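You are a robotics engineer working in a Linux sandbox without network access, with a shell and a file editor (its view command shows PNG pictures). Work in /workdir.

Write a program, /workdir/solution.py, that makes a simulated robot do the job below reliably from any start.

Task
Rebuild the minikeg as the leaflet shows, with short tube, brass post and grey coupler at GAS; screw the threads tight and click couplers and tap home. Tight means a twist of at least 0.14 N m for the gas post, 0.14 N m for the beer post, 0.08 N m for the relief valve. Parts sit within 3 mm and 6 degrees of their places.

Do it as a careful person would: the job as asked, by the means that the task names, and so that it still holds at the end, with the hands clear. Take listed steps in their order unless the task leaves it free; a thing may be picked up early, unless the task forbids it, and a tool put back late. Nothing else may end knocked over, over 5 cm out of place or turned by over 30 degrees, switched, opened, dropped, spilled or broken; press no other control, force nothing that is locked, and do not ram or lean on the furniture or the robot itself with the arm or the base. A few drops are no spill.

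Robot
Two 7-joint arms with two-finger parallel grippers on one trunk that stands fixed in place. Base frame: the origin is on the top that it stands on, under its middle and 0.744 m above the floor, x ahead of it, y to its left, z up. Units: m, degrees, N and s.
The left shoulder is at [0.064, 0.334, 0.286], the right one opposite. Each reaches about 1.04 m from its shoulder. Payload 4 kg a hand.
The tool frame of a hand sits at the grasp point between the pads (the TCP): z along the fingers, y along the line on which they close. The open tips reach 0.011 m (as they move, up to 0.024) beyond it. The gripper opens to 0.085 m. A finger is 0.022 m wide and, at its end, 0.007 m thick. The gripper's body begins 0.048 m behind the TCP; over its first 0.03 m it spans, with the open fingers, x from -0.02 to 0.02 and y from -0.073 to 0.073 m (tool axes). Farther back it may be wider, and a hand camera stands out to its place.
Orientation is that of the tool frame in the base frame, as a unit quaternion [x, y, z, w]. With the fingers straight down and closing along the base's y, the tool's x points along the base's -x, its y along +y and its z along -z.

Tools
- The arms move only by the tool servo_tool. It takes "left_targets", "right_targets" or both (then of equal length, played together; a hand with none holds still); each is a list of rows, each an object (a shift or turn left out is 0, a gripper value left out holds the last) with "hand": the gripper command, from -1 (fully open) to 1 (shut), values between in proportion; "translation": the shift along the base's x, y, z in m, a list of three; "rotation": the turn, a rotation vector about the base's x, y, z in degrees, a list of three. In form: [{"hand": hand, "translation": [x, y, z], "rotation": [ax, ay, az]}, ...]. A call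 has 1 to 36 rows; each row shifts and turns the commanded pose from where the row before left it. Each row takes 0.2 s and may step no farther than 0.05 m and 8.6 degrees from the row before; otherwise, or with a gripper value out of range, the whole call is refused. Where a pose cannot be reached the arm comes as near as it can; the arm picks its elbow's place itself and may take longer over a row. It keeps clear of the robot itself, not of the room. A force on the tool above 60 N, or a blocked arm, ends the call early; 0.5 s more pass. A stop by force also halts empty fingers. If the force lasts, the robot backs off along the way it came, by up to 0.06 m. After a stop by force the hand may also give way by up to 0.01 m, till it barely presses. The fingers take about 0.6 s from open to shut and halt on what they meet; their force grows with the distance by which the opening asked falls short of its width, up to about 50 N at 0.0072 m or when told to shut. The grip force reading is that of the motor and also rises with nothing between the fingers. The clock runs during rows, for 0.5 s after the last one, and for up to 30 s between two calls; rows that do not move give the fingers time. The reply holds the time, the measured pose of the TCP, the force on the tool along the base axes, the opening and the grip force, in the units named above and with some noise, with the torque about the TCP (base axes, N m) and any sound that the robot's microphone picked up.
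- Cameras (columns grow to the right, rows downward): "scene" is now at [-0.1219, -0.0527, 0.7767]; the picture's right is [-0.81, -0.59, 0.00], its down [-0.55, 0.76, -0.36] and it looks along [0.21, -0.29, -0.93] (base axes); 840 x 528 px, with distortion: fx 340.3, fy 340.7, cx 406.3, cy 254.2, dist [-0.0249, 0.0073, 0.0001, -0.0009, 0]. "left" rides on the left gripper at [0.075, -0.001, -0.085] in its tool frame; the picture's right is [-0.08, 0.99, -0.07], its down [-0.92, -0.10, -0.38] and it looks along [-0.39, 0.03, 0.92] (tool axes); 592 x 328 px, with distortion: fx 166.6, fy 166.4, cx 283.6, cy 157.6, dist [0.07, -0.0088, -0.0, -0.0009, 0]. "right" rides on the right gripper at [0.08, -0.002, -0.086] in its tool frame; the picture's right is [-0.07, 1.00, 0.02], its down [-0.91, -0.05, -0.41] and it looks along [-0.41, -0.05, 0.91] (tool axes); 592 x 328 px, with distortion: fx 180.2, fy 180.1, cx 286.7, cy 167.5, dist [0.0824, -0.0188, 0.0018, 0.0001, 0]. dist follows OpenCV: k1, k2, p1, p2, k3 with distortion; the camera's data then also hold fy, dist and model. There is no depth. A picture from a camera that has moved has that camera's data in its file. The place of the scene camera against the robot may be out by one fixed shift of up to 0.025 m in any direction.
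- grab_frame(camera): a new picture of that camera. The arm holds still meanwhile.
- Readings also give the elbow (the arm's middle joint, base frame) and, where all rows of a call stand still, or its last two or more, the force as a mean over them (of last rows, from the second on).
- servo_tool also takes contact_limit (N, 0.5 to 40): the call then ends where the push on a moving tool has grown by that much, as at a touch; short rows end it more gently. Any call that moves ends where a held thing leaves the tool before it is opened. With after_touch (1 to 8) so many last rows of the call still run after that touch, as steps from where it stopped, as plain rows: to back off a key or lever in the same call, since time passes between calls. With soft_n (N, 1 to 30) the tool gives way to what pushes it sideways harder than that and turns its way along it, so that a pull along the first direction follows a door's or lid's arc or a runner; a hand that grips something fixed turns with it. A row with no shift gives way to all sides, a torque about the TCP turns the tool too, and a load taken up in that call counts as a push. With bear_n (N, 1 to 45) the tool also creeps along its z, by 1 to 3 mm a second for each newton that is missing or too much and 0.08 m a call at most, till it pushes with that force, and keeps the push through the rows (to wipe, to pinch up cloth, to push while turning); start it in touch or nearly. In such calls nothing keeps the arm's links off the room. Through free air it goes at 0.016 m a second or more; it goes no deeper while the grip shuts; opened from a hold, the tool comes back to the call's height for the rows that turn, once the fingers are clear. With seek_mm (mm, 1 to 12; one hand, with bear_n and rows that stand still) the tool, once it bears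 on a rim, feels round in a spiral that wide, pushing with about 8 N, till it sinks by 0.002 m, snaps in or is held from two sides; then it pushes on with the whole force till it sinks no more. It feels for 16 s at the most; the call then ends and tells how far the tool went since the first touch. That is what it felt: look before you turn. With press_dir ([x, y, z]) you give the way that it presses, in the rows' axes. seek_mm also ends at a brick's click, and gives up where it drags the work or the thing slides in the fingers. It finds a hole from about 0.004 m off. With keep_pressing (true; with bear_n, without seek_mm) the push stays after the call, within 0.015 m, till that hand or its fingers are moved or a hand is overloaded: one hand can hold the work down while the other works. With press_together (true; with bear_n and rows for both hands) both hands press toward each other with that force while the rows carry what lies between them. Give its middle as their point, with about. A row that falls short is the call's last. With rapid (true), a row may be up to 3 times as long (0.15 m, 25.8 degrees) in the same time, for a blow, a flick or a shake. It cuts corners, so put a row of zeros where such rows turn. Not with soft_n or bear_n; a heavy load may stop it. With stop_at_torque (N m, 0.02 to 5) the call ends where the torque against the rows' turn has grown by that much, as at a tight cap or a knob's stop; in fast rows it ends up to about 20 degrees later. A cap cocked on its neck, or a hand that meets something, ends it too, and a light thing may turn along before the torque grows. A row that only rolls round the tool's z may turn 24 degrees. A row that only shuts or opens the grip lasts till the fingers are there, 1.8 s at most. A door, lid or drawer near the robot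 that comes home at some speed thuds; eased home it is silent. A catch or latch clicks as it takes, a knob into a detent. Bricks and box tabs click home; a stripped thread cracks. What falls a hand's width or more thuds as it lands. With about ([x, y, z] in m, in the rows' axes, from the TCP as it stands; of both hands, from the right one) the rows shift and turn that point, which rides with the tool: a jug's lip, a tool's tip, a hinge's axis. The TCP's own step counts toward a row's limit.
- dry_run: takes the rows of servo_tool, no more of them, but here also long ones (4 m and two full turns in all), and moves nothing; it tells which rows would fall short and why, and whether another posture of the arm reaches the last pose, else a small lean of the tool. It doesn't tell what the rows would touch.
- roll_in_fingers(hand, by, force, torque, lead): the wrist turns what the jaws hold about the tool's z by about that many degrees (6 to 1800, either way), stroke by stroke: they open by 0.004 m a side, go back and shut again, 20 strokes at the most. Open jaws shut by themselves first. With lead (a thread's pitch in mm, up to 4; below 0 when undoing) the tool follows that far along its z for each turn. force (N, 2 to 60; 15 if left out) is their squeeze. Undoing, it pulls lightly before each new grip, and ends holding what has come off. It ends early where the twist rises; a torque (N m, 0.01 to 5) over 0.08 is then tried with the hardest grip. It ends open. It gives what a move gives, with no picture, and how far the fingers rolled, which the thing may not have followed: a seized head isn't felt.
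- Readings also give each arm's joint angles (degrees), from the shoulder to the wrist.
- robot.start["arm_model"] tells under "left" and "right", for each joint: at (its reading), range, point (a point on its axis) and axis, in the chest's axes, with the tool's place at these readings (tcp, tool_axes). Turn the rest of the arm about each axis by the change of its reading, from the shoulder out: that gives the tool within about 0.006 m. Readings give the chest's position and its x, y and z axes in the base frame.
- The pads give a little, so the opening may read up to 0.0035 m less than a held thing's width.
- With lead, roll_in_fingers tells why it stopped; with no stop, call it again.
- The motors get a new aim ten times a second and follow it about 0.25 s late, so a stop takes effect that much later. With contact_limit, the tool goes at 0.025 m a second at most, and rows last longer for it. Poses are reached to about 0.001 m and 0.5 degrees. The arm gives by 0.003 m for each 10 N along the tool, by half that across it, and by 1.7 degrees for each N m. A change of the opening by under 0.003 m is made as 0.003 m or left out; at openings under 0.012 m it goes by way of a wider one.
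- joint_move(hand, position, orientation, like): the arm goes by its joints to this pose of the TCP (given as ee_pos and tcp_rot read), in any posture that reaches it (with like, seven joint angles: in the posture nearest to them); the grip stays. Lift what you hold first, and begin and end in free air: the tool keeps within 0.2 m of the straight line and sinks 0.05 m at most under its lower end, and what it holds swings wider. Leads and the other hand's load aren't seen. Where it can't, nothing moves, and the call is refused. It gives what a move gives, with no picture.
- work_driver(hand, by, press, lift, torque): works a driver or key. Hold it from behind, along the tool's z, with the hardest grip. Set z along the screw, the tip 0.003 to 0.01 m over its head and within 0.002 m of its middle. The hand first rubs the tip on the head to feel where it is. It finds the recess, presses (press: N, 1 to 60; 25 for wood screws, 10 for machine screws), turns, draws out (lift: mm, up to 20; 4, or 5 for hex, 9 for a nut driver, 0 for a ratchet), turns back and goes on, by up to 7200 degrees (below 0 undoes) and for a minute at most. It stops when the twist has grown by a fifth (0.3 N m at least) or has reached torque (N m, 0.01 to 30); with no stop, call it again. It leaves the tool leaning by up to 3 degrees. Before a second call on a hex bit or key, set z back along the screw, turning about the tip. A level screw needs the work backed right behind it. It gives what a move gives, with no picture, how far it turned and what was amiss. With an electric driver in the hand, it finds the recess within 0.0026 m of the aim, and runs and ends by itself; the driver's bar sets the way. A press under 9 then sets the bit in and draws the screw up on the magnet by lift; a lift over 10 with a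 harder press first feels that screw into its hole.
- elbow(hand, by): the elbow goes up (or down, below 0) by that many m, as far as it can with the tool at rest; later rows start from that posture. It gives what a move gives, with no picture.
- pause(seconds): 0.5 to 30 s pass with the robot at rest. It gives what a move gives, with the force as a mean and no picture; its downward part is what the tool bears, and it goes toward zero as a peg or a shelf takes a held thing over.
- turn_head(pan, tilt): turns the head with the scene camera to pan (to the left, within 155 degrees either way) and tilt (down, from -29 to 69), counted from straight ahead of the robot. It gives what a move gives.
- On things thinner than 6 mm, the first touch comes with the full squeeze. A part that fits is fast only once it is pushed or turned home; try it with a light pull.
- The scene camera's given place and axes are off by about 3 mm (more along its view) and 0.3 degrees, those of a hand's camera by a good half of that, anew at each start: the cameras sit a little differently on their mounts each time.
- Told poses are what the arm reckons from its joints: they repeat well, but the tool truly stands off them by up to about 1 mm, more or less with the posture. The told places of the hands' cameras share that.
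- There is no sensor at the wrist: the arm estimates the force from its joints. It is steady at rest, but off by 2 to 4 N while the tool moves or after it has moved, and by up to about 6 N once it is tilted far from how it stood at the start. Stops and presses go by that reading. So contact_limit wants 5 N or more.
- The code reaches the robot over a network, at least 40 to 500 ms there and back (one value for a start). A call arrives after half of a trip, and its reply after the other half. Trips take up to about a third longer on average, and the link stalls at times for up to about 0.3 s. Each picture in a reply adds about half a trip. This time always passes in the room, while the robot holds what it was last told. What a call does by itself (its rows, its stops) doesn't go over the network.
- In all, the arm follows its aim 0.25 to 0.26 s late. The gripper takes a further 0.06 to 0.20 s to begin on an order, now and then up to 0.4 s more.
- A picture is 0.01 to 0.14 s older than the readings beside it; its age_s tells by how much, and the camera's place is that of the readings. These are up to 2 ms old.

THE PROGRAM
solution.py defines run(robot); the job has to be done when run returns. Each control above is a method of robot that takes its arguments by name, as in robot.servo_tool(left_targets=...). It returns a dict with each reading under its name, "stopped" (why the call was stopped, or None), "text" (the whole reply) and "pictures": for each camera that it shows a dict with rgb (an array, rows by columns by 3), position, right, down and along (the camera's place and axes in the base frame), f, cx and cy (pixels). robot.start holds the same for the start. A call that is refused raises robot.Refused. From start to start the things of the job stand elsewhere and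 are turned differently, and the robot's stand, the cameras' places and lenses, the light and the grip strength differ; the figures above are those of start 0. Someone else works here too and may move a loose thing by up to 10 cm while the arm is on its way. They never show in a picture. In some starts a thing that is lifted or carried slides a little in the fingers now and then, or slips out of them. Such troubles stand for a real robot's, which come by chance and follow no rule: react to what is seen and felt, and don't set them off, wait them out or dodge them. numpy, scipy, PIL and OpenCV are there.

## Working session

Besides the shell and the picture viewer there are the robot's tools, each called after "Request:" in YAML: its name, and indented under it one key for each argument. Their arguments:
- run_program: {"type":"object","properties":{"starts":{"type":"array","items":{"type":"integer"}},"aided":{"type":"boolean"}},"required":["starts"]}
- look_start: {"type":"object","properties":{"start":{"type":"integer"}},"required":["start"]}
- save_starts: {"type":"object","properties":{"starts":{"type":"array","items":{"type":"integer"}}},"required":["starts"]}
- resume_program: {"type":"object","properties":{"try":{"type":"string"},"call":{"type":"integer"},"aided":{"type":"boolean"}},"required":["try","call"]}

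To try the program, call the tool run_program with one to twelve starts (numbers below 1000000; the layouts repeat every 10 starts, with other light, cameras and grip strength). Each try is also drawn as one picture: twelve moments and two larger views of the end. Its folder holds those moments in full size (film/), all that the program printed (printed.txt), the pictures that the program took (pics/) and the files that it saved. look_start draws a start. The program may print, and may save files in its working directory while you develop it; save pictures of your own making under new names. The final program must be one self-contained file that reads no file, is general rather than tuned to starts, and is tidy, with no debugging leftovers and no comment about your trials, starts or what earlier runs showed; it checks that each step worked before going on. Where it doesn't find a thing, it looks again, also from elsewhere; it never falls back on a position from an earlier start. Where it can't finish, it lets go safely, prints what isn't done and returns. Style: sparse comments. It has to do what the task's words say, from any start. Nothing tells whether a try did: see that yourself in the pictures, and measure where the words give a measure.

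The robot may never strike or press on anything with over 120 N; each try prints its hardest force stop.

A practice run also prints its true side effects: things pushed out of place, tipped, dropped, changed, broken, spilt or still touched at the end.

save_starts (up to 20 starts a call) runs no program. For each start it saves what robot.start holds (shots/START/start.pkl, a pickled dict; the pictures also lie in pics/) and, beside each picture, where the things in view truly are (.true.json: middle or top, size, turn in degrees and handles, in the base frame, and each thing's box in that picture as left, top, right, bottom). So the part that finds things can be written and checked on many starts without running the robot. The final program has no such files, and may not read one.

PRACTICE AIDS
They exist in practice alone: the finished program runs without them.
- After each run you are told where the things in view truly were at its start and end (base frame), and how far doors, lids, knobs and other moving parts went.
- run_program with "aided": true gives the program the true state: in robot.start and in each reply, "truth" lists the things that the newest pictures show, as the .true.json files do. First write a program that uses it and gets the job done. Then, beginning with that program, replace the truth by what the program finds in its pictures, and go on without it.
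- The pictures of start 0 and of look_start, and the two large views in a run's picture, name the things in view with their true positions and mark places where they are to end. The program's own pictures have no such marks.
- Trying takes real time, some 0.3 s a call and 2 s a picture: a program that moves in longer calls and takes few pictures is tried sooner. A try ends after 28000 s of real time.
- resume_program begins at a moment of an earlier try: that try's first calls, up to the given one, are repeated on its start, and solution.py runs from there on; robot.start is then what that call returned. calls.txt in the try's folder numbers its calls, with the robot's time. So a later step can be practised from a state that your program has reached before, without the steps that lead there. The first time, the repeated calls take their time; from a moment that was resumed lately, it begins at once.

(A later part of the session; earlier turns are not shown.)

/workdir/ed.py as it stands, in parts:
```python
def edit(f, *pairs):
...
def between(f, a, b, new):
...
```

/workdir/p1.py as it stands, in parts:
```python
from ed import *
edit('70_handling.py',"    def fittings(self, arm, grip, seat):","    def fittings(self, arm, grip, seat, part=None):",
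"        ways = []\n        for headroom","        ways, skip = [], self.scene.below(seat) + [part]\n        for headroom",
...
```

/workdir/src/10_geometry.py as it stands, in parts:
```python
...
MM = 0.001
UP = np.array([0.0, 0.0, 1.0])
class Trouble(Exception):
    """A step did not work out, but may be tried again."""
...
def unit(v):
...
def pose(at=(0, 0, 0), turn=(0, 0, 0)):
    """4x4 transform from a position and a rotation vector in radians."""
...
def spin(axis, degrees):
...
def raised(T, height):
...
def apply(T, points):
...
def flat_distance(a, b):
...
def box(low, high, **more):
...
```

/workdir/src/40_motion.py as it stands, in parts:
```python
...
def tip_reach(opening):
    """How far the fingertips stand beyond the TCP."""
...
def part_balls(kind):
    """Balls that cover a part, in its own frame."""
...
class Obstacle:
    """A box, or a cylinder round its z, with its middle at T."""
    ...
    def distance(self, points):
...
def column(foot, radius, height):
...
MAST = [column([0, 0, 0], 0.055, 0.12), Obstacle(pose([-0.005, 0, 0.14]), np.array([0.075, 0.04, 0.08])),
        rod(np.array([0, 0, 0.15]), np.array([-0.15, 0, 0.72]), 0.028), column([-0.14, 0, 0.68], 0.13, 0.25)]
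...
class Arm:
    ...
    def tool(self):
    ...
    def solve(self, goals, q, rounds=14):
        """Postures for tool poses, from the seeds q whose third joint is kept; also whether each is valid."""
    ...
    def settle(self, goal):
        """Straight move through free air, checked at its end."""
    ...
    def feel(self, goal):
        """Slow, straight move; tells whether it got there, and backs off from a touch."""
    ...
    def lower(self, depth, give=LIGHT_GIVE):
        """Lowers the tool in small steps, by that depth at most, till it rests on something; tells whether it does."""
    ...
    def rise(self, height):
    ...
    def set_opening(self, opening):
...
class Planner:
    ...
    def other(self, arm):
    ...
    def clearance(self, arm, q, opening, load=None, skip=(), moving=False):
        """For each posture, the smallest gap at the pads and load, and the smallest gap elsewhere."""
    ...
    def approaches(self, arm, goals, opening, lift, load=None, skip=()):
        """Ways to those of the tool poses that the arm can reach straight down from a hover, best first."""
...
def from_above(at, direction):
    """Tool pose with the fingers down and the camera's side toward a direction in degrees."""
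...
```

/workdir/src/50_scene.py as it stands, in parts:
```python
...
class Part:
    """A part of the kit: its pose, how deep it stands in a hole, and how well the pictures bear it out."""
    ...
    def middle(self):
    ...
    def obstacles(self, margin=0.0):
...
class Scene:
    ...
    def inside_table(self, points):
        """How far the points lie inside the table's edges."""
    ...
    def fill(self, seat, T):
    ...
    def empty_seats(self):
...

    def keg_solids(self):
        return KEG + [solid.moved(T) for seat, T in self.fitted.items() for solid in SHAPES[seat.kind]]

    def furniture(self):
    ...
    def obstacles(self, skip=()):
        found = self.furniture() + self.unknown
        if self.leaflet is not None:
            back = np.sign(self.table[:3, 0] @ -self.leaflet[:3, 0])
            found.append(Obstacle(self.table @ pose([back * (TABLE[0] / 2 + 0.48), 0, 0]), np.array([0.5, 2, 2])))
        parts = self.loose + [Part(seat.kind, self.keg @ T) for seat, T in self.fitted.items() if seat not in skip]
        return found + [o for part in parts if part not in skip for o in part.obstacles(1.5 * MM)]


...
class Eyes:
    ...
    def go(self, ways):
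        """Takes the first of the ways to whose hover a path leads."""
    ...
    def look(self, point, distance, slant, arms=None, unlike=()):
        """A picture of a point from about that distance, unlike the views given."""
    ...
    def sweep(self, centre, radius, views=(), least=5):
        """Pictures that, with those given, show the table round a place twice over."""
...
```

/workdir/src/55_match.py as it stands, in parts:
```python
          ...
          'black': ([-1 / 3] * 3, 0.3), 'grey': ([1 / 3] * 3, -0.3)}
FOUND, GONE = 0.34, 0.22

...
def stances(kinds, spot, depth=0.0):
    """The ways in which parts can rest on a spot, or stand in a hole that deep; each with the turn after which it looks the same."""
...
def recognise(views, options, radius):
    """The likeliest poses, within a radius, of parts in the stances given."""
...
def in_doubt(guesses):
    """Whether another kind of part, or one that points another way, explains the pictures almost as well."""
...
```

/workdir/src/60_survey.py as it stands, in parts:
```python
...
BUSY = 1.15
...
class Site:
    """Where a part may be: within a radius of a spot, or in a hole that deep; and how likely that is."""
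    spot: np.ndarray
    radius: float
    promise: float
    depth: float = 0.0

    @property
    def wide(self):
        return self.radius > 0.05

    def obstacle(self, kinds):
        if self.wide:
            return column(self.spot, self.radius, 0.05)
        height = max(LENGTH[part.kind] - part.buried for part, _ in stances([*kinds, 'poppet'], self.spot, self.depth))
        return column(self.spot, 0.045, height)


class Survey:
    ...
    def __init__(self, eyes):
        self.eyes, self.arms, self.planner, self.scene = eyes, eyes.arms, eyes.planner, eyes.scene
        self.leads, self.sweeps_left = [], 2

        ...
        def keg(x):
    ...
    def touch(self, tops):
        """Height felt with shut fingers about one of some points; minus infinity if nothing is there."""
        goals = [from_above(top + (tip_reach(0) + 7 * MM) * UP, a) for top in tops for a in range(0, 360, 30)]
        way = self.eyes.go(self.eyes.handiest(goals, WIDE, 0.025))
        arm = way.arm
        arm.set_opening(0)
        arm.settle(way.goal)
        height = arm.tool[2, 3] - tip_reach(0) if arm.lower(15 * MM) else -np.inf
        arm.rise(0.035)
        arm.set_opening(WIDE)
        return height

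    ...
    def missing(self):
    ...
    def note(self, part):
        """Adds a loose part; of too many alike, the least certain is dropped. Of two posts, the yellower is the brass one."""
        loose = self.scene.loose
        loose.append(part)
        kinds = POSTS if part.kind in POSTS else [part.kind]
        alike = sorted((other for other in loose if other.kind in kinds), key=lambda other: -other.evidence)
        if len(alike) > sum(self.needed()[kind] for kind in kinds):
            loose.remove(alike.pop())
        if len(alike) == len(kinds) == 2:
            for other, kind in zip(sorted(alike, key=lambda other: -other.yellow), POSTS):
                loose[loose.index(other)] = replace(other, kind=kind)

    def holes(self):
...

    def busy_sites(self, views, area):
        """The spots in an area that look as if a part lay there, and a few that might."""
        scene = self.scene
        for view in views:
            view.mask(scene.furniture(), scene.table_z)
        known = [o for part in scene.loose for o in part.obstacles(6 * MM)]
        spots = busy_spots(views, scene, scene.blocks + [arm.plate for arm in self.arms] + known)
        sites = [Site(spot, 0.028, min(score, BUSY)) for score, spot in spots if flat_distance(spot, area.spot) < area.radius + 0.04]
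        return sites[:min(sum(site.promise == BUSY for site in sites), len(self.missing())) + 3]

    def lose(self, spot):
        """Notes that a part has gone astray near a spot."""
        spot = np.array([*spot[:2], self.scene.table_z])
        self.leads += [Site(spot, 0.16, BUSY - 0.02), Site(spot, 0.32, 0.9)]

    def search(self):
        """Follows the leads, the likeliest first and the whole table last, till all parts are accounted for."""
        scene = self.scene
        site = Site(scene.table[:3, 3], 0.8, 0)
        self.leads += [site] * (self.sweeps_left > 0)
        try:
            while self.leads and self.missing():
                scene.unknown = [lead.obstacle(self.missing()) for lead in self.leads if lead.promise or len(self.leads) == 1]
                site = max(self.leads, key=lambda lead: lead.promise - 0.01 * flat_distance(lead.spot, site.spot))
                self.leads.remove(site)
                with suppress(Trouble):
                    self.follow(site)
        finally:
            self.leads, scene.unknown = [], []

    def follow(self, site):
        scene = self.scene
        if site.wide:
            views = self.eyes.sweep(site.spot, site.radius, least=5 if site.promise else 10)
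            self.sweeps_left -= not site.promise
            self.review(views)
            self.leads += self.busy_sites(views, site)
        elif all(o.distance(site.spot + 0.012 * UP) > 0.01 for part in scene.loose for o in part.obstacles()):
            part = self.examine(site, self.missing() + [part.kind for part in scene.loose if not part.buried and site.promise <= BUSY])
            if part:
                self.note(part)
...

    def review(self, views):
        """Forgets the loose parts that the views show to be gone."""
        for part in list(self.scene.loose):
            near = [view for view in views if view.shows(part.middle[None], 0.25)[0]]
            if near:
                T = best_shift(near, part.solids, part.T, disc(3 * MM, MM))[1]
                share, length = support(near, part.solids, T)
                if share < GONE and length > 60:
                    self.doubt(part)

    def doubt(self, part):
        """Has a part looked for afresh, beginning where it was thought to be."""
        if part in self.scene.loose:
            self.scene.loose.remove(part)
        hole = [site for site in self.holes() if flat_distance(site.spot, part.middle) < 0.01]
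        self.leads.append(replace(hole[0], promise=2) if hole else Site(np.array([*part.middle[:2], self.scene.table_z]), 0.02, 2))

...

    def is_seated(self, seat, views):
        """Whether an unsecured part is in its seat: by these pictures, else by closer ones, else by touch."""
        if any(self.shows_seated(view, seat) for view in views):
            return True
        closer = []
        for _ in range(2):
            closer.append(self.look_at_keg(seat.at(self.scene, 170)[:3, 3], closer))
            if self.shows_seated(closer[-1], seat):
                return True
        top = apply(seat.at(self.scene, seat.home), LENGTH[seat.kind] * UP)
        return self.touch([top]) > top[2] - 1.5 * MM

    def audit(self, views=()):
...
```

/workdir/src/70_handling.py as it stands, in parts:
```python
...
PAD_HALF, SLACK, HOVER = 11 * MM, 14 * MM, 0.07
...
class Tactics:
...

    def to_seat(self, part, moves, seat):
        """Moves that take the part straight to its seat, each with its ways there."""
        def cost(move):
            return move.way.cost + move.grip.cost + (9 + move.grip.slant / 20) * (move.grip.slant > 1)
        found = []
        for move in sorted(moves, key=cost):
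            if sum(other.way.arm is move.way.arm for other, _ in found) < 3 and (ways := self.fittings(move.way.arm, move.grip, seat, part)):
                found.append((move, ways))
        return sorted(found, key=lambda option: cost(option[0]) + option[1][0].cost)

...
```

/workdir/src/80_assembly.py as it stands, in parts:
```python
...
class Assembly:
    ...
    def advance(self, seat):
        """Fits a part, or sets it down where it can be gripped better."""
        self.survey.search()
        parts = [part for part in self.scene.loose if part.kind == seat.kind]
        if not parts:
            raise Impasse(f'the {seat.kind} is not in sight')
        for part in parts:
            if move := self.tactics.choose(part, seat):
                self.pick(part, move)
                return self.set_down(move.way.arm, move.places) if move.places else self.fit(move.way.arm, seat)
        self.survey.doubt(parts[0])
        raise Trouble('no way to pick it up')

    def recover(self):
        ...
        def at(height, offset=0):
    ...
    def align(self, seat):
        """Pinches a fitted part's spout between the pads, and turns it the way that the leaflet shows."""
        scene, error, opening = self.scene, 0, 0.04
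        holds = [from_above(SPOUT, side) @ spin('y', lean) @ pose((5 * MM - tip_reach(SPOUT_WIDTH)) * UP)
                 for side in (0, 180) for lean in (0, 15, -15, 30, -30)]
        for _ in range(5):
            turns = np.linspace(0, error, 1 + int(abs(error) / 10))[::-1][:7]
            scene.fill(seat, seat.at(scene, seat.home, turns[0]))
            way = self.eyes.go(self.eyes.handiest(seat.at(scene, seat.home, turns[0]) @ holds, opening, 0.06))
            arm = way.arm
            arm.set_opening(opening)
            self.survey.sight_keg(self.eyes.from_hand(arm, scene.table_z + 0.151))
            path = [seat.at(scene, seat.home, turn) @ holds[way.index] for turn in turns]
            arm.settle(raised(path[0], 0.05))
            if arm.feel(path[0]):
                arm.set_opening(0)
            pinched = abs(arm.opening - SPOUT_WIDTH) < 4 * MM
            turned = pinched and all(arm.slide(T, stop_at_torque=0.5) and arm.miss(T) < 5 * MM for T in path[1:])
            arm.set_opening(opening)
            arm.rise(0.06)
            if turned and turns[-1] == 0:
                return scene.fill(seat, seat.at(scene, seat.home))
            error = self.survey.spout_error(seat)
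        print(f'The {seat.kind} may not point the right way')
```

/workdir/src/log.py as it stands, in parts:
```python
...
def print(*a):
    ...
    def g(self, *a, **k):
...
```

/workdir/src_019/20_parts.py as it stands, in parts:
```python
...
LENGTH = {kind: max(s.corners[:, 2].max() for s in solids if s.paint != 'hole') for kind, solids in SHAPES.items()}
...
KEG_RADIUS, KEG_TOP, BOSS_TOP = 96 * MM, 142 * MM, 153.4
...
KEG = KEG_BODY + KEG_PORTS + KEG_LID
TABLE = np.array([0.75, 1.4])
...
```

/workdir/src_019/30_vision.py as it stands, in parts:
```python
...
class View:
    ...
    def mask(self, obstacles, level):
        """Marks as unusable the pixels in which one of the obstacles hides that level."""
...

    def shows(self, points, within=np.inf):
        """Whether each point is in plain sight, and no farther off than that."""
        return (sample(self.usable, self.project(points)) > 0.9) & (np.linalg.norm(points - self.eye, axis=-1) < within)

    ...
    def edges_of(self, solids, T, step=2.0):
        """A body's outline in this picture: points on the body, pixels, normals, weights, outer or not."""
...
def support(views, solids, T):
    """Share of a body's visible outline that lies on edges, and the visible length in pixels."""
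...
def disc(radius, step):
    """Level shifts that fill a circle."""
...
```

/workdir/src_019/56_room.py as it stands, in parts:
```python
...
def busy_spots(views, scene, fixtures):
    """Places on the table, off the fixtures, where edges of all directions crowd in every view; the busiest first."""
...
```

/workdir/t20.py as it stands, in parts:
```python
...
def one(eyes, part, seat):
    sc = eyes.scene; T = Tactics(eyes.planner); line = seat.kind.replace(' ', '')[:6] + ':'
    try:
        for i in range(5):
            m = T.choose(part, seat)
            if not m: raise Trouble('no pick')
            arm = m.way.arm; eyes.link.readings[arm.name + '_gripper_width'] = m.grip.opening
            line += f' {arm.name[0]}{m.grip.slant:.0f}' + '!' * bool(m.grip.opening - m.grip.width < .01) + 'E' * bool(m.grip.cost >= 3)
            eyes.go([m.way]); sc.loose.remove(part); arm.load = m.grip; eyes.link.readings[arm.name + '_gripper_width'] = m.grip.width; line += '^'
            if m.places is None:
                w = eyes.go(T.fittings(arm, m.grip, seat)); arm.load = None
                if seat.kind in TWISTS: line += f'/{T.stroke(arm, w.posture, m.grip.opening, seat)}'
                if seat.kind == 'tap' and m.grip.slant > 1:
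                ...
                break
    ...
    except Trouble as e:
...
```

```bash
cd /workdir; sed -n '/^def find_blocks/,$p' src/56_room.py; cat t21.py
```

```text
def find_blocks(views, scene):
    """The blocks in which parts may stand."""
    step = 0.0025
    grid = level_grid(scene.table[:3, 3], (0.45, 0.75), step)
    on_table = scene.inside_table(grid) > 0.03
    maps = {height: line_maps(views, grid + height * UP, 0.45) for height in set(BLOCKS[:, 2])}
    options = []
    for size in BLOCKS:
        solids = [box([*-size[:2] * 500, 0], [*size[:2] * 500, size[2] * 1000])]
        poses = best_poses(grid, range(0, 180, 2), lambda yaw: line_score(maps[size[2]], step, rectangle(size), yaw) * on_table, 4, 5)
        options += [(solids, T) for _, T in poses]
    blocks = []
    for share, solids, T in likeliest(views, options, [0.004, 0.004, 0.0005, 1.5]):
        half = np.ptp(solids[0].corners, axis=0) / 2
        spine = apply(T, np.linspace([-0.09, 0, 0.01], [0.09, 0, 0.01], 7))
        if share > 0.3 and all(block.distance(spine).min() > half[1] for block in blocks):
            blocks.append(Obstacle(raised(T, half[2]), half))
    return blocks[:2]


def busy_spots(views, scene, fixtures):
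    """Places on the table, off the fixtures, where edges of all directions crowd in every view; the busiest first."""
    step = 0.003
    grid = level_grid([*scene.table[:2, 3], scene.table_z + 0.015], (0.8, 0.8), step)
    total, count = np.zeros((2,) + grid.shape[:2], np.float32)
    clear = (scene.inside_table(grid) > 0.008) & np.all([o.distance(grid) > 0.008 for o in fixtures], 0)
    for view in views:
        seen = clear.copy()
        seen[clear] = view.shows(grid[clear], 0.42)
        if seen.any():
            strength = view.tensor[..., :1] + view.tensor[..., 2:]
            width = 0.008 * view.focal[0] / (view.eye[2] - scene.table_z)
            xx, xy, yy = sample(blur(view.tensor / (strength + 150), width), view.project(grid[seen])).T
            corners = (xx + yy) / 2 - 0.8 * np.hypot((xx - yy) / 2, xy) + 0.004
            total[seen] += np.log(np.maximum(corners / np.median(corners), 1))
            count += seen
    score = blur(total / (count + 1), 0.008 / step)
    return [(score[i], grid[i] - 0.015 * UP) for i in peaks(score, 5, 40) if score[i] > 0.3]
from t20 import *
rng=np.random.default_rng(int(sys.argv[2]) if len(sys.argv)>2 else 0)
for run in sets('016')[int(sys.argv[1])::2]:
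    r, eyes = staged(run); sc=eyes.scene; out=[]; t0=time.time()
    for k,seat in enumerate(STEPS):
        p=[p for p in sc.loose if p.kind==seat.kind][0]; sc.loose.remove(p)
        for _ in range(200):
            tilt,roll,per=[x for x in RESTS[seat.kind] if 45<x[0]<135][0]
            at=p.middle+rng.normal(0,0.06,3) if k!=4 else apply(sc.keg,[0.18,0,0])+rng.normal(0,0.005+_*0.001,3)
            q=Part(seat.kind,pose([*at[:2],sc.table_z])@spin('z',rng.uniform(0,360))@resting(seat.kind,tilt,roll))
            if all(o.distance(q.spine).min()>0.017 for o in sc.obstacles()+MAST+[a.plate for a in eyes.arms]) and sc.inside_table(q.middle)>0.02: break
        sc.loose.append(q); line=one(eyes,q,seat).replace('^','')
        if 'NO' in line or 'LOOP' in line: line+=f' {q.middle[:2]} keg {flat_distance(q.middle,sc.keg[:3,3]):.3f} blk {min(b.distance(q.middle) for b in sc.blocks):.3f}'
        out.append(line); sc.fitted[seat] = inverse(sc.keg) @ seat.at(sc, seat.home)
    print(run[-2:],' | '.join(out),round(time.time()-t0))
```

```bash
cd /workdir; rm -rf src_024; cp -r src src_024
cat > t30.py <<'E'
import re,glob,collections,numpy as np
D=collections.defaultdict(list)
for f in glob.glob('data/02[0-9]_start*/log.txt')+glob.glob('data/019_start*/log.txt'):
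    for l in open(f):
        m=re.search(r'examine -> (.*?) \[.*\] tilt (\d+) share (\S+) ev (\S+) true-mine \[(.*)\]',l)
        if m:
            d=np.linalg.norm(list(map(float,m[5].split()))); D[m[1],int(m[2])>45,d<6].append((float(m[3]),float(m[4])))
for k in sorted(D):
    a=np.array(D[k]); print(k,len(a),np.percentile(a[:,0],[0,10,50,100]).round(2),np.percentile(a[:,1],[0,10,50,100]).round())
E
python3 t30.py
```

```text
('beer coupler', False, np.True_) 17 [0.67 0.68 0.73 0.77] [215. 218. 257. 277.]
('beer coupler', True, np.False_) 1 [0.46 0.46 0.46 0.46] [40. 40. 40. 40.]
('beer coupler', True, np.True_) 26 [0.58 0.64 0.68 0.8 ] [150. 178. 209. 302.]
('beer post', False, np.True_) 16 [0.54 0.56 0.64 0.67] [159. 162. 191. 269.]
('beer post', True, np.True_) 26 [0.43 0.5  0.62 0.74] [101. 157. 194. 310.]
('gas coupler', False, np.True_) 17 [0.58 0.63 0.68 0.75] [219. 225. 280. 379.]
('gas coupler', True, np.True_) 22 [0.5  0.61 0.69 0.77] [170. 237. 284. 396.]
('gas post', False, np.True_) 16 [0.6  0.62 0.7  0.72] [170. 194. 222. 302.]
('gas post', True, np.True_) 22 [0.65 0.68 0.74 0.84] [179. 202. 268. 406.]
('long tube', False, np.True_) 18 [0.58 0.65 0.7  0.83] [ 99. 113. 148. 212.]
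('long tube', True, np.False_) 7 [0.37 0.38 0.43 0.48] [38. 42. 46. 67.]
('poppet', False, np.True_) 33 [0.48 0.6  0.68 0.82] [ 43.  53.  74. 119.]
('poppet', True, np.False_) 1 [0.41 0.41 0.41 0.41] [40. 40. 40. 40.]
('poppet', True, np.True_) 2 [0.36 0.37 0.42 0.47] [44. 50. 72. 99.]
('relief valve', False, np.True_) 17 [0.66 0.67 0.69 0.78] [ 93. 101. 113. 128.]
('relief valve', True, np.True_) 35 [0.55 0.59 0.67 0.75] [ 79. 107. 133. 174.]
('short tube', False, np.True_) 18 [0.59 0.59 0.66 0.77] [ 56.  62. 122. 178.]
('tap', False, np.True_) 18 [0.55 0.57 0.62 0.67] [140. 150. 183. 259.]
```

```bash
cd /workdir; python3 - <<'E'
from ed import *
edit('30_vision.py', '''    def shows(self, points''', '''    def erase(self, solids, T):
        """Marks as unusable the edges of a known body."""
        for uv in self.edges_of(solids, T, 1.0)[1]:
            cv2.circle(self.usable, np.round(uv).astype(int).tolist(), 2, 0, -1)

    def shows(self, points''')
edit('55_match.py', "FOUND, GONE = 0.34, 0.22", "SURE, FOUND, GONE = 0.5, 0.34, 0.22")
edit('60_survey.py', '''    depth: float = 0.0

    @property
    def wide(self):
        return self.radius > 0.05
''', '''    depth: float = 0.0
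    seat: Seat = None

    @property
    def wide(self):
        return self.radius > 0.1
''', '''        return column(self.spot, 0.045, height)''', '''        return column(self.spot, max(self.radius, 0.045), height)''',
'''within a radius of a spot, or in a hole that deep;''', '''within a radius of a spot, in a hole that deep, or in a seat;''',
"self.leads, self.sweeps_left = [], 2", "self.leads, self.barren, self.sweeps_left = [], [], 2")
between('60_survey.py', '    def busy_sites(self', '    def review(self', '''    def busy_sites(self, views, area):
        """The spots in an area that look as if a part lay there, and a few that might."""
        scene = self.scene
        known = [o for part in scene.loose if part.share > SURE for o in part.obstacles(5 * MM)]
        for view in views:
            view.mask(scene.furniture() + known, scene.table_z)
        spots = busy_spots(views, scene, scene.blocks + [arm.plate for arm in self.arms] + known)
        sites = [Site(spot, 0.028, min(score, BUSY)) for score, spot in spots if flat_distance(spot, area.spot) < area.radius + 0.04
                 and not (area.promise and any(np.linalg.norm(spot - other) < 0.02 for other in self.barren))]
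        return sites[:min(sum(site.promise == BUSY for site in sites), len(self.missing())) + 3]

    def lose(self, spot):
        """Notes that a part has gone astray near a spot: on the table, on a block or the keg, in a hole or in its seat."""
        scene = self.scene
        perches = self.holes() + [Site(apply(block.T, block.half * UP), 0.095, 0) for block in scene.blocks]
        perches += [Site(seat.at(scene, seat.rests)[:3, 3], 0.004, 0, seat=seat) for seat in scene.empty_seats()[:1]]
        for site in perches + [Site(apply(scene.keg, KEG_TOP * UP), 0.085, 0)]:
            apart = max(flat_distance(site.spot, spot) - site.radius, site.radius / 10)
            if apart < 0.03 + site.radius:
                self.leads.append(replace(site, promise=BUSY - 0.002 - apart))
        spot = np.array([*spot[:2], scene.table_z])
        self.leads += [Site(spot, 0.16, BUSY - 0.02), Site(spot, 0.32, 0.9)]

    def search(self):
        """Follows the leads, the likeliest first and the whole table last, till all parts are accounted for."""
        scene = self.scene
        site = Site(scene.table[:3, 3], 0.8, 0)
        self.leads += [site] * (self.sweeps_left > 0)
        sought = self.missing()
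        try:
            while self.leads:
                unsure = [part.kind for part in scene.loose if part.share < SURE and part.kind in sought]
                site = max(self.leads, key=lambda lead: lead.promise - 0.01 * flat_distance(lead.spot, site.spot))
                if not (kinds := self.missing() + unsure * (site.promise > 0.95)):
                    break
                scene.unknown = [lead.obstacle(kinds) for lead in self.leads if lead.promise or len(self.leads) == 1]
                self.leads.remove(site)
                with suppress(Trouble):
                    self.follow(site, kinds)
        finally:
            self.leads, self.barren, scene.unknown = [], [], []

    def follow(self, site, kinds):
        scene = self.scene
        if site.wide:
            views = self.eyes.sweep(site.spot, site.radius, least=5 if site.promise else 10)
            self.sweeps_left -= not site.promise
            self.review(views)
            self.leads += self.busy_sites(views, site)
        elif site.seat and site.seat.home == site.seat.rests:
            scene.unknown = []
            if site.seat.kind in self.missing() and self.feels_seated(site.seat):
                scene.fill(site.seat, site.seat.at(scene, site.seat.home))
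        elif site.radius > 0.05 or all(o.distance(site.spot + 0.012 * UP) > 0.01 for part in scene.loose for o in part.obstacles()):
            if part := self.examine(site, kinds + [part.kind for part in scene.loose if not part.buried and site.promise == BUSY]):
                return self.note(part)
            self.barren.append(site.spot)
            if site.promise > BUSY and not site.depth:
                self.lose(site.spot)
            elif site.promise == BUSY:
                self.leads.append(Site(site.spot, 0.16, BUSY - 0.02))

    def examine(self, site, kinds):
        """The part, of one of these kinds, that close-ups show at a site."""
        scene = self.scene
        options, views = stances(sorted(set(kinds)), site.spot, site.depth), []
        aim = site.spot + (0.03 if site.depth else 0.015) * UP
        known = [o for part in scene.loose + scene.fitted_parts() for o in part.obstacles(2 * MM)]
        solid = [] if site.seat else known + scene.furniture() * (not site.depth)
        for slant in (15, 35, 35, 15) if options else ():
            views.append(self.eyes.look(aim, max(0.145, 2 * site.radius), slant, unlike=views))
            views[-1].mask(known * (not site.seat), site.spot[2])
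            for body in scene.bodies():
                views[-1].erase(*body)
            if len(views) > 1:
                guesses = [g for g in recognise(views, options, site.radius) if all(o.distance(g.spine).min() > 0 for o in solid)]
                share = guesses and min(guesses[0].share, support(views[-1:], guesses[0].solids, guesses[0].T)[0] + 0.1)
                if not share or share < GONE:
                    break
                if share > FOUND and guesses[0].evidence > 35 and (len(views) == 4 or share > SURE and not in_doubt(guesses)):
                    return guesses[0]
        return None

''')
edit('60_survey.py', '''        top = apply(seat.at(self.scene, seat.home), LENGTH[seat.kind] * UP)
        return self.touch([top]) > top[2] - 1.5 * MM
''', '''        return self.feels_seated(seat)
''', '''    def is_seated(self''', '''    def feels_seated(self, seat):
        top = apply(seat.at(self.scene, seat.home), LENGTH[seat.kind] * UP)
        return abs(self.touch([top]) - top[2] - MM) < 2.5 * MM

    def is_seated(self''', '''        arm.settle(way.goal)
        height = arm.tool[2, 3] - tip_reach(0) if arm.lower(15 * MM) else -np.inf
''', '''        height = arm.tool[2, 3] - tip_reach(0) if arm.feel(way.goal) and arm.lower(15 * MM) else -np.inf
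''', '''else Site(np.array([*part.middle[:2], self.scene.table_z]), 0.02, 2))''', '''else Site(self.scene.ground(part.middle), 0.02, 2))''')
edit('50_scene.py', '''    def keg_solids(self):''', '''    def fitted_parts(self, skip=()):
        return [Part(seat.kind, self.keg @ T) for seat, T in self.fitted.items() if seat not in skip]

    def keg_solids(self):''', '''        parts = self.loose + [Part(seat.kind, self.keg @ T) for seat, T in self.fitted.items() if seat not in skip]
        return found + [o for part in parts if part not in skip for o in part.obstacles(1.5 * MM)]
''', '''        return found + [o for part in self.loose + self.fitted_parts(skip) if part not in skip for o in part.obstacles(1.5 * MM)]

    def bodies(self):
        """The solids and poses of the table, the blocks and the keg."""
        slab = Obstacle(raised(self.table, -MM), np.array([*TABLE / 2, MM]))
        return [([box(-b.half / MM, b.half / MM)], b.T) for b in [slab] + self.blocks] + [(KEG, self.keg)]

    def ground(self, point):
        """The spot under a point on the table, on a block or on the keg."""
        tops = [o.T[2, 3] + o.half[2] for o in self.blocks + [column(self.keg[:3, 3], 0.085, KEG_TOP)]
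                if o.distance(np.array([*point[:2], o.T[2, 3]])) < 0]
        return np.array([*point[:2], max([self.table_z] + [top for top in tops if top < point[2]])])
''')
E
grep -n "column(self.keg" src/50_scene.py; grep -n "'long tube': \[(88" src/20_parts.py; grep -n "Part(" src/80_assembly.py
```

```text
108:            found += [column(self.keg[:3, 3], KEG_RADIUS, 0.14), column(self.keg[:3, 3], 0.05, 0.15)]
125:        tops = [o.T[2, 3] + o.half[2] for o in self.blocks + [column(self.keg[:3, 3], 0.085, KEG_TOP)]
46:    'long tube': [(88.2, 0, 360), (0, 0, 0)],
98:        self.survey.doubt(Part(grip.kind, arm.tool @ grip.T))
108:            scene.loose.append(Part(seat.kind, self.homed(seat, arm.tool @ grip.T), SINKS[seat.kind]))
```

```bash
cd /workdir; python3 - <<'E'
from ed import *
edit('60_survey.py', '''        known = [o for part in scene.loose + scene.fitted_parts() for o in part.obstacles(2 * MM)]
        solid = [] if site.seat else known + scene.furniture() * (not site.depth)
''', '''        known = [o for part in scene.loose + scene.fitted_parts() * (not site.seat) for o in part.obstacles(2 * MM)]
        solid = known + scene.furniture() * int(site.spot[2] < scene.table_z + MM)

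        def possible(part):
            borne = site.depth or site.seat or abs(scene.ground(part.middle)[2] - site.spot[2]) < 3 * MM
            return borne and all(o.distance(part.spine).min() > 0 for o in solid)
''', "views[-1].mask(known * (not site.seat), site.spot[2])", "views[-1].mask(known, site.spot[2])",
"guesses = [g for g in recognise(views, options, site.radius) if all(o.distance(g.spine).min() > 0 for o in solid)]", "guesses = list(filter(possible, recognise(views, options, site.radius)))",
"key=lambda other: -other.evidence)", "key=lambda other: (other.share < SURE, -other.evidence))",
"unsure * (site.promise > 0.95)", "unsure * int(site.promise > 0.95)")
edit('70_handling.py', '''    def to_seat(self''', '''    def shove(self, part):
        """A way to set shut fingers behind a part that lies hemmed in on the table, and the shift that pushes it into the open."""
        scene, balls = self.scene, part_balls(part.kind)
        centres, radii, shifts = apply(part.T, balls[:, :3]), balls[:, 3], disc(0.16, 0.012)
        track = centres + np.linspace(0, 1, 9)[:, None, None, None] * shifts[:, None]
        things = scene.obstacles([part]) + MAST + [arm.plate for arm in self.arms]
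        room = (np.min([o.distance(track) for o in things] + [scene.inside_table(track)], 0) - radii).min(-1)
        ease = np.min([room[-1]] + [flat_distance(part.middle + shifts, arm.base) - 0.14 for arm in self.arms], 0).clip(None, 0.06)
        gain = ease - ease[len(shifts) // 2] - 0.1 * np.linalg.norm(shifts, axis=1)
        gain *= (room.min(0) > min(room[0, 0], 4 * MM) - 2 * MM) & (part.foot < scene.table_z + 0.01)
        for shift in shifts[np.argsort(-gain)[:min((gain > 0).sum(), 60):3]]:
            behind = ((part.middle - centres) @ unit(shift) + radii).max() + 0.018
            start = scene.ground(part.middle) - behind * unit(shift)
            goals = [from_above(start + (3 * MM + PAD_HALF * np.sin(np.radians(lean))) * UP, a) @ spin('y', lean) @ pose(-tip_reach(0) * UP)
                     for a in range(0, 360, 30) for lean in (0, 20, 40)]
            for way in sorted((w for arm in self.arms for w in self.planner.approaches(arm, goals, 0, HOVER)), key=lambda w: w.cost):
                steps = np.array([pose(share * shift) @ way.goal for share in np.linspace(0, 1, 7)])
                postures, valid = way.arm.solve(steps, [way.posture] * len(steps))
                if valid.all() and np.min(self.planner.clearance(way.arm, postures, 0, None, [part])) > 0:
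                    return way, shift
        return None

    def to_seat(self''')
edit('80_assembly.py', '''        self.survey.doubt(parts[0])
        raise Trouble('no way to pick it up')
''', '''        self.push_clear(parts[0])

    def push_clear(self, part):
        try:
            way, shift = self.tactics.shove(part)
            way.arm.set_opening(0)
            if self.eyes.go([way]).arm.feel(way.goal):
                way.arm.feel(pose(shift) @ way.goal)
            way.arm.rise(HOVER)
        finally:
            self.survey.doubt(part)
        self.survey.doubt(replace(part, T=pose(shift) @ part.T))
''', '''        self.survey.search()
        parts = [part for part in self.scene.loose if part.kind == seat.kind]
        if not parts:
''', '''        self.survey.search()
        if seat in self.scene.fitted:
            return
        parts = [part for part in self.scene.loose if part.kind == seat.kind]
        if not parts:
''', "Fits a part, or sets it down where", "Fits a part, or moves it to where")
edit('70_handling.py', '''                    return way, shift
        return None
''', '''                    return way, shift
        raise Trouble('no way to pick it up')
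''')
s=open('t20.py').read()
s=s.replace("            if not m: raise Trouble('no pick')\n", """            if not m:
                w, sh = T.shove(part); line += f' S{w.arm.name[0]}{np.linalg.norm(sh)*100:.0f}'; part.T = pose(sh) @ part.T; continue
""").replace("range(5)", "range(7)")
open('t20.py','w').write(s)
s=open('t21.py').read()
s=s.replace("if all(o.distance(q.spine).min()>0.017 for o in sc.obstacles()+MAST+[a.plate for a in eyes.arms]) and sc.inside_table(q.middle)>0.02: break",
"b=part_balls(q.kind); g=min((o.distance(apply(q.T,b[:,:3]))-b[:,3]).min() for o in sc.obstacles()+MAST+[a.plate for a in eyes.arms])\n            if 0<g<(0.01 if _<2500 else 1) and sc.inside_table(q.middle)>0.02: break").replace("range(200)","range(3000)").replace("rng.normal(0,0.06,3)","rng.normal(0,0.1,3)").replace("_*0.001","min(_,100)*0.001")
open('t21.py','w').write(s)
E
(python3 t21.py 0 > o0.txt 2>&1 & python3 t21.py 1 > o1.txt 2>&1; wait); cat o0.txt o1.txt
```

```text
30 relief: r90!E r60 r0/120 | shortt: r75 | longtu: l78! | poppet: Sr11 r80 | poppet: NO WAY TO PICK IT UP [ 0.18 -0.09] keg 0.213 blk 0.009 | gaspos: Sl11 l60 r0/120 | beerpo: r100 r60 r0/120 | gascou: r114 r64 r0 | beerco: r74 r64 r0 | tap: l80! l0 20
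32 relief: r90! r60 r0/120 | shortt: r65! | longtu: Sr7 r108 r68 | poppet: r100 r80 | poppet: NO WAY TO PICK IT UP [ 0.25 -0.13] keg 0.177 blk 0.013 | gaspos: r60 r0/120 | beerpo: l120 l60 l0/120 | gascou: r124 r63 r0 | beerco: r64 r0 | tap: r120 l90 l0 24
34 relief: r90!E r60 r0/120 | shortt: r105 r65 | longtu: Sr16 r68 | poppet: r80 | poppet: NO WAY TO PICK IT UP [ 0.14 -0.36] keg 0.162 blk 0.177 | gaspos: r130 r60 r0/120 | beerpo: r110 r60 r0/120 | gascou: r124 r64 r0 | beerco: Sr9 r124 r64 r0 | tap: r80! r0 24
36 relief: Sr16 r60 r0/120 | shortt: r75 | longtu: r68 | poppet: Sr10 r80 | poppet: Sl10 l80 | gaspos: r90!E r60 r0/120 | beerpo: NO WAY TO PICK IT UP [ 0.15 -0.  ] keg 0.276 blk 0.026 | gascou: r64 l0 | beerco: r64 r0 | tap: l60 r0 16
38 relief: r90!E r60 r0/120 | shortt: Sr6 r85! r65 | longtu: l88 | poppet: NO WAY TO PICK IT UP [ 0.3  -0.49] keg 0.204 blk 0.006 | poppet: Sr7 r90 | gaspos: r60 r0/120 | beerpo: l90!E r60 r0/120 | gascou: r64 r0 | beerco: r64 r0 | tap: l90 r0 18
31 relief: Sr12 r60 r0/120 | shortt: NO WAY TO PICK IT UP [ 0.26 -0.49] keg 0.244 blk 0.125 | longtu: l68 | poppet: Sr10 r80 | poppet: Sr11 r80 | gaspos: r60 r0/120 | beerpo: r90!E r60 r0/120 | gascou: r53! r0 | beerco: r64 r0 | tap: r120 l70 r0 19
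33 relief: Sl5 l60 r60 r0/120 | shortt: Sr5 r75 | longtu: r68 | poppet: NO WAY TO PICK IT UP [0.13 0.34] keg 0.423 blk 0.102 | poppet: NO WAY TO PICK IT UP [ 0.17 -0.26] keg 0.189 blk 0.048 | gaspos: l90 r60 r0/120 | beerpo: l120 r60 r0/120 | gascou: r134 r64 r0 | beerco: l93!E NO CLEAR PATH [ 0.12 -0.15] keg 0.118 blk 0.172 | tap: Sr15 l60 r0 24
35 relief: r60 r0/120 | shortt: Sr11 r65 | longtu: NO WAY TO PICK IT UP [ 0.16 -0.05] keg 0.165 blk 0.025 | poppet: r100 r80 | poppet: Sl8 l80 | gaspos: l110 r60 l0/120 | beerpo: l90!E r60 l0/120 | gascou: l93!E l63 l0 | beerco: NO WAY TO PICK IT UP [ 0.13 -0.33] keg 0.149 blk 0.076 | tap: r60 r0 24
37 relief: r90!E r60 r0/120 | shortt: r65! | longtu: Sr8 r88 | poppet: Sr8 r80 | poppet: NO WAY TO PICK IT UP [ 0.11 -0.4 ] keg 0.180 blk 0.123 | gaspos: r120 l60 r0/120 | beerpo: r50 r0/120 | gascou: r134! l63 r0 | beerco: r64 r0 | tap: r60 r0 18
39 relief: NO WAY TO PICK IT UP [ 0.33 -0.39] keg 0.115 blk 0.039 | shortt: r85! | longtu: l88 | poppet: NO WAY TO PICK IT UP [ 0.12 -0.73] keg 0.485 blk 0.198 | poppet: l80 | gaspos: r60 r0/120 | beerpo: l120 l60 l0/120 | gascou: r114 r64 r0 | beerco: r114! r64 r0 | tap: r60 r0 15
```

```bash
cd /workdir && ls && wc -l src/*.py
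```

```text
__pycache__
calls.py
camfix.pkl
crop.py
data
dev.py
ed.py
fits.pkl
fits0.pkl
fits1.pkl
headfix.pkl
mk.sh
o0.txt
o1.txt
o2.txt
p1.py
pics
runs
shots
slides.py
slips.py
solution.py
src
src_019
src_024
start0
t1.py
t10.py
t11.py
t12.py
t13.py
t14.py
t15.py
t16.py
t17.py
t18.py
t19.py
t2.py
t20.py
t21.py
t22.py
t23.py
t24.py
t25.py
t26.py
t27.py
t28.py
t29.py
t3.py
t30.py
t4.py
t5.py
t6.py
t7.py
t8.py
t9.py
v
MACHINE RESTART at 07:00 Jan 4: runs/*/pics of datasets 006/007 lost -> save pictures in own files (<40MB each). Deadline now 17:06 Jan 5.
Exp 010: tubes (flange grip, drop 5mm) and poppets (stem grip) went in fine; tube middles keg z 134 / 93, poppet middle 170 (foot ~149, touch force at 148.6). Replay on resume is NOT exact (valve was lost in replay).
Exp 011: posts touch at foot 149; roll_in_fingers has ~60 s limit -> stopped None means NOT tight, call again. state runs/011_start26/'state_beer post_in.pkl' call 425.
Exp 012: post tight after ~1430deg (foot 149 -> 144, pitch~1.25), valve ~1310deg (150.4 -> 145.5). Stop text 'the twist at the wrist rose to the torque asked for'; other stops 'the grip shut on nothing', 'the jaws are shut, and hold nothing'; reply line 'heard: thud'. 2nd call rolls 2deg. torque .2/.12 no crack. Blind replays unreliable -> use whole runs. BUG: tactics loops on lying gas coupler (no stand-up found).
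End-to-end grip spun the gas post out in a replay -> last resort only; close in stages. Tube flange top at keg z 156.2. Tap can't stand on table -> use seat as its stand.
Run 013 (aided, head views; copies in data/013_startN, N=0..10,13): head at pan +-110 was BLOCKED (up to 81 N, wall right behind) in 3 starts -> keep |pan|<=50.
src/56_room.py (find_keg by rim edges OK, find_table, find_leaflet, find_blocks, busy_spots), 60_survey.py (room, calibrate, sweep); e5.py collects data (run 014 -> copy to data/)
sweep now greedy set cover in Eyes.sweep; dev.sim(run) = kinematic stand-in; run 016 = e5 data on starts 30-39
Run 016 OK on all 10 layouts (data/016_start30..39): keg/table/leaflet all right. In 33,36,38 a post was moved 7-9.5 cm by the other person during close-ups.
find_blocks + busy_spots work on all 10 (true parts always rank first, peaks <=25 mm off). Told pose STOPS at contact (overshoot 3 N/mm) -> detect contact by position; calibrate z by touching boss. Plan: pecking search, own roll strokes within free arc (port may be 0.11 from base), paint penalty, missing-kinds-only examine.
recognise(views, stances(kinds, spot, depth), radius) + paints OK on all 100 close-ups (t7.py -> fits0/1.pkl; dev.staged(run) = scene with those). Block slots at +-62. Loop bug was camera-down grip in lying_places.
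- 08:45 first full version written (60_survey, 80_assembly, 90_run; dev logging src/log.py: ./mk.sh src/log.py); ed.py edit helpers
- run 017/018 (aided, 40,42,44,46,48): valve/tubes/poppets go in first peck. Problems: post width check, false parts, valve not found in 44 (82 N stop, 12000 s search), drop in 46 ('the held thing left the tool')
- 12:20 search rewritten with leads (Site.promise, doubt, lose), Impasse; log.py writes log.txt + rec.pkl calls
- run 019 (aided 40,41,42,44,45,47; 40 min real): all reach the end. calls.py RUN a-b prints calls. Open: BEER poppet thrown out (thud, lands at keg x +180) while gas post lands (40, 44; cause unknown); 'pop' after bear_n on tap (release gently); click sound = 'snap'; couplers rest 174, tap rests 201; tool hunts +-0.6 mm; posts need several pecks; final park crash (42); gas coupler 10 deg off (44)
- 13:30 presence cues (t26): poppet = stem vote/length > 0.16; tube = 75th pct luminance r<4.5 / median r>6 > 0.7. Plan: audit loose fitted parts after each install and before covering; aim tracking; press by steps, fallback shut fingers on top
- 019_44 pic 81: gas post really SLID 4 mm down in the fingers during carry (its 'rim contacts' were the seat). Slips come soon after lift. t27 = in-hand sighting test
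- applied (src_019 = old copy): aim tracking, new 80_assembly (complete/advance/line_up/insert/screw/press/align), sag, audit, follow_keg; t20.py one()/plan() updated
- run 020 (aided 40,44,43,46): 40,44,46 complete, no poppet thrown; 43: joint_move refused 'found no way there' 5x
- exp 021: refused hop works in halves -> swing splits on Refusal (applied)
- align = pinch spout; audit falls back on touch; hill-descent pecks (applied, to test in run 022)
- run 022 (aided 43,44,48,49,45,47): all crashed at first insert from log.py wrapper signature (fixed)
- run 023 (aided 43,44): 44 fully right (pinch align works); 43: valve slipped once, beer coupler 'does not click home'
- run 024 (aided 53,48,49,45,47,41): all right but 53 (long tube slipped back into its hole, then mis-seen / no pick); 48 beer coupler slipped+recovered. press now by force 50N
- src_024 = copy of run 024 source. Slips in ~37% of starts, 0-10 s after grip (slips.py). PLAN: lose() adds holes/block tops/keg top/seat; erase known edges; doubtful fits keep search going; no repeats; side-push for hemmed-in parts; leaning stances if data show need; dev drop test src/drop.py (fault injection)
   161 src/10_geometry.py
    82 src/20_parts.py
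   217 src/30_vision.py
   441 src/40_motion.py
   245 src/50_scene.py
    72 src/55_match.py
   172 src/56_room.py
   335 src/60_survey.py
   216 src/70_handling.py
   235 src/80_assembly.py
    18 src/90_run.py
    67 src/base0.py
    12 src/e1.py
    26 src/e2.py
    27 src/e3.py
    39 src/e4.py
    26 src/e5.py
    51 src/kin0.py
   105 src/log.py
    31 src/rec.py
   104 src/x0.py
    23 src/x1.py
    20 src/x2.py
  2725 total
```

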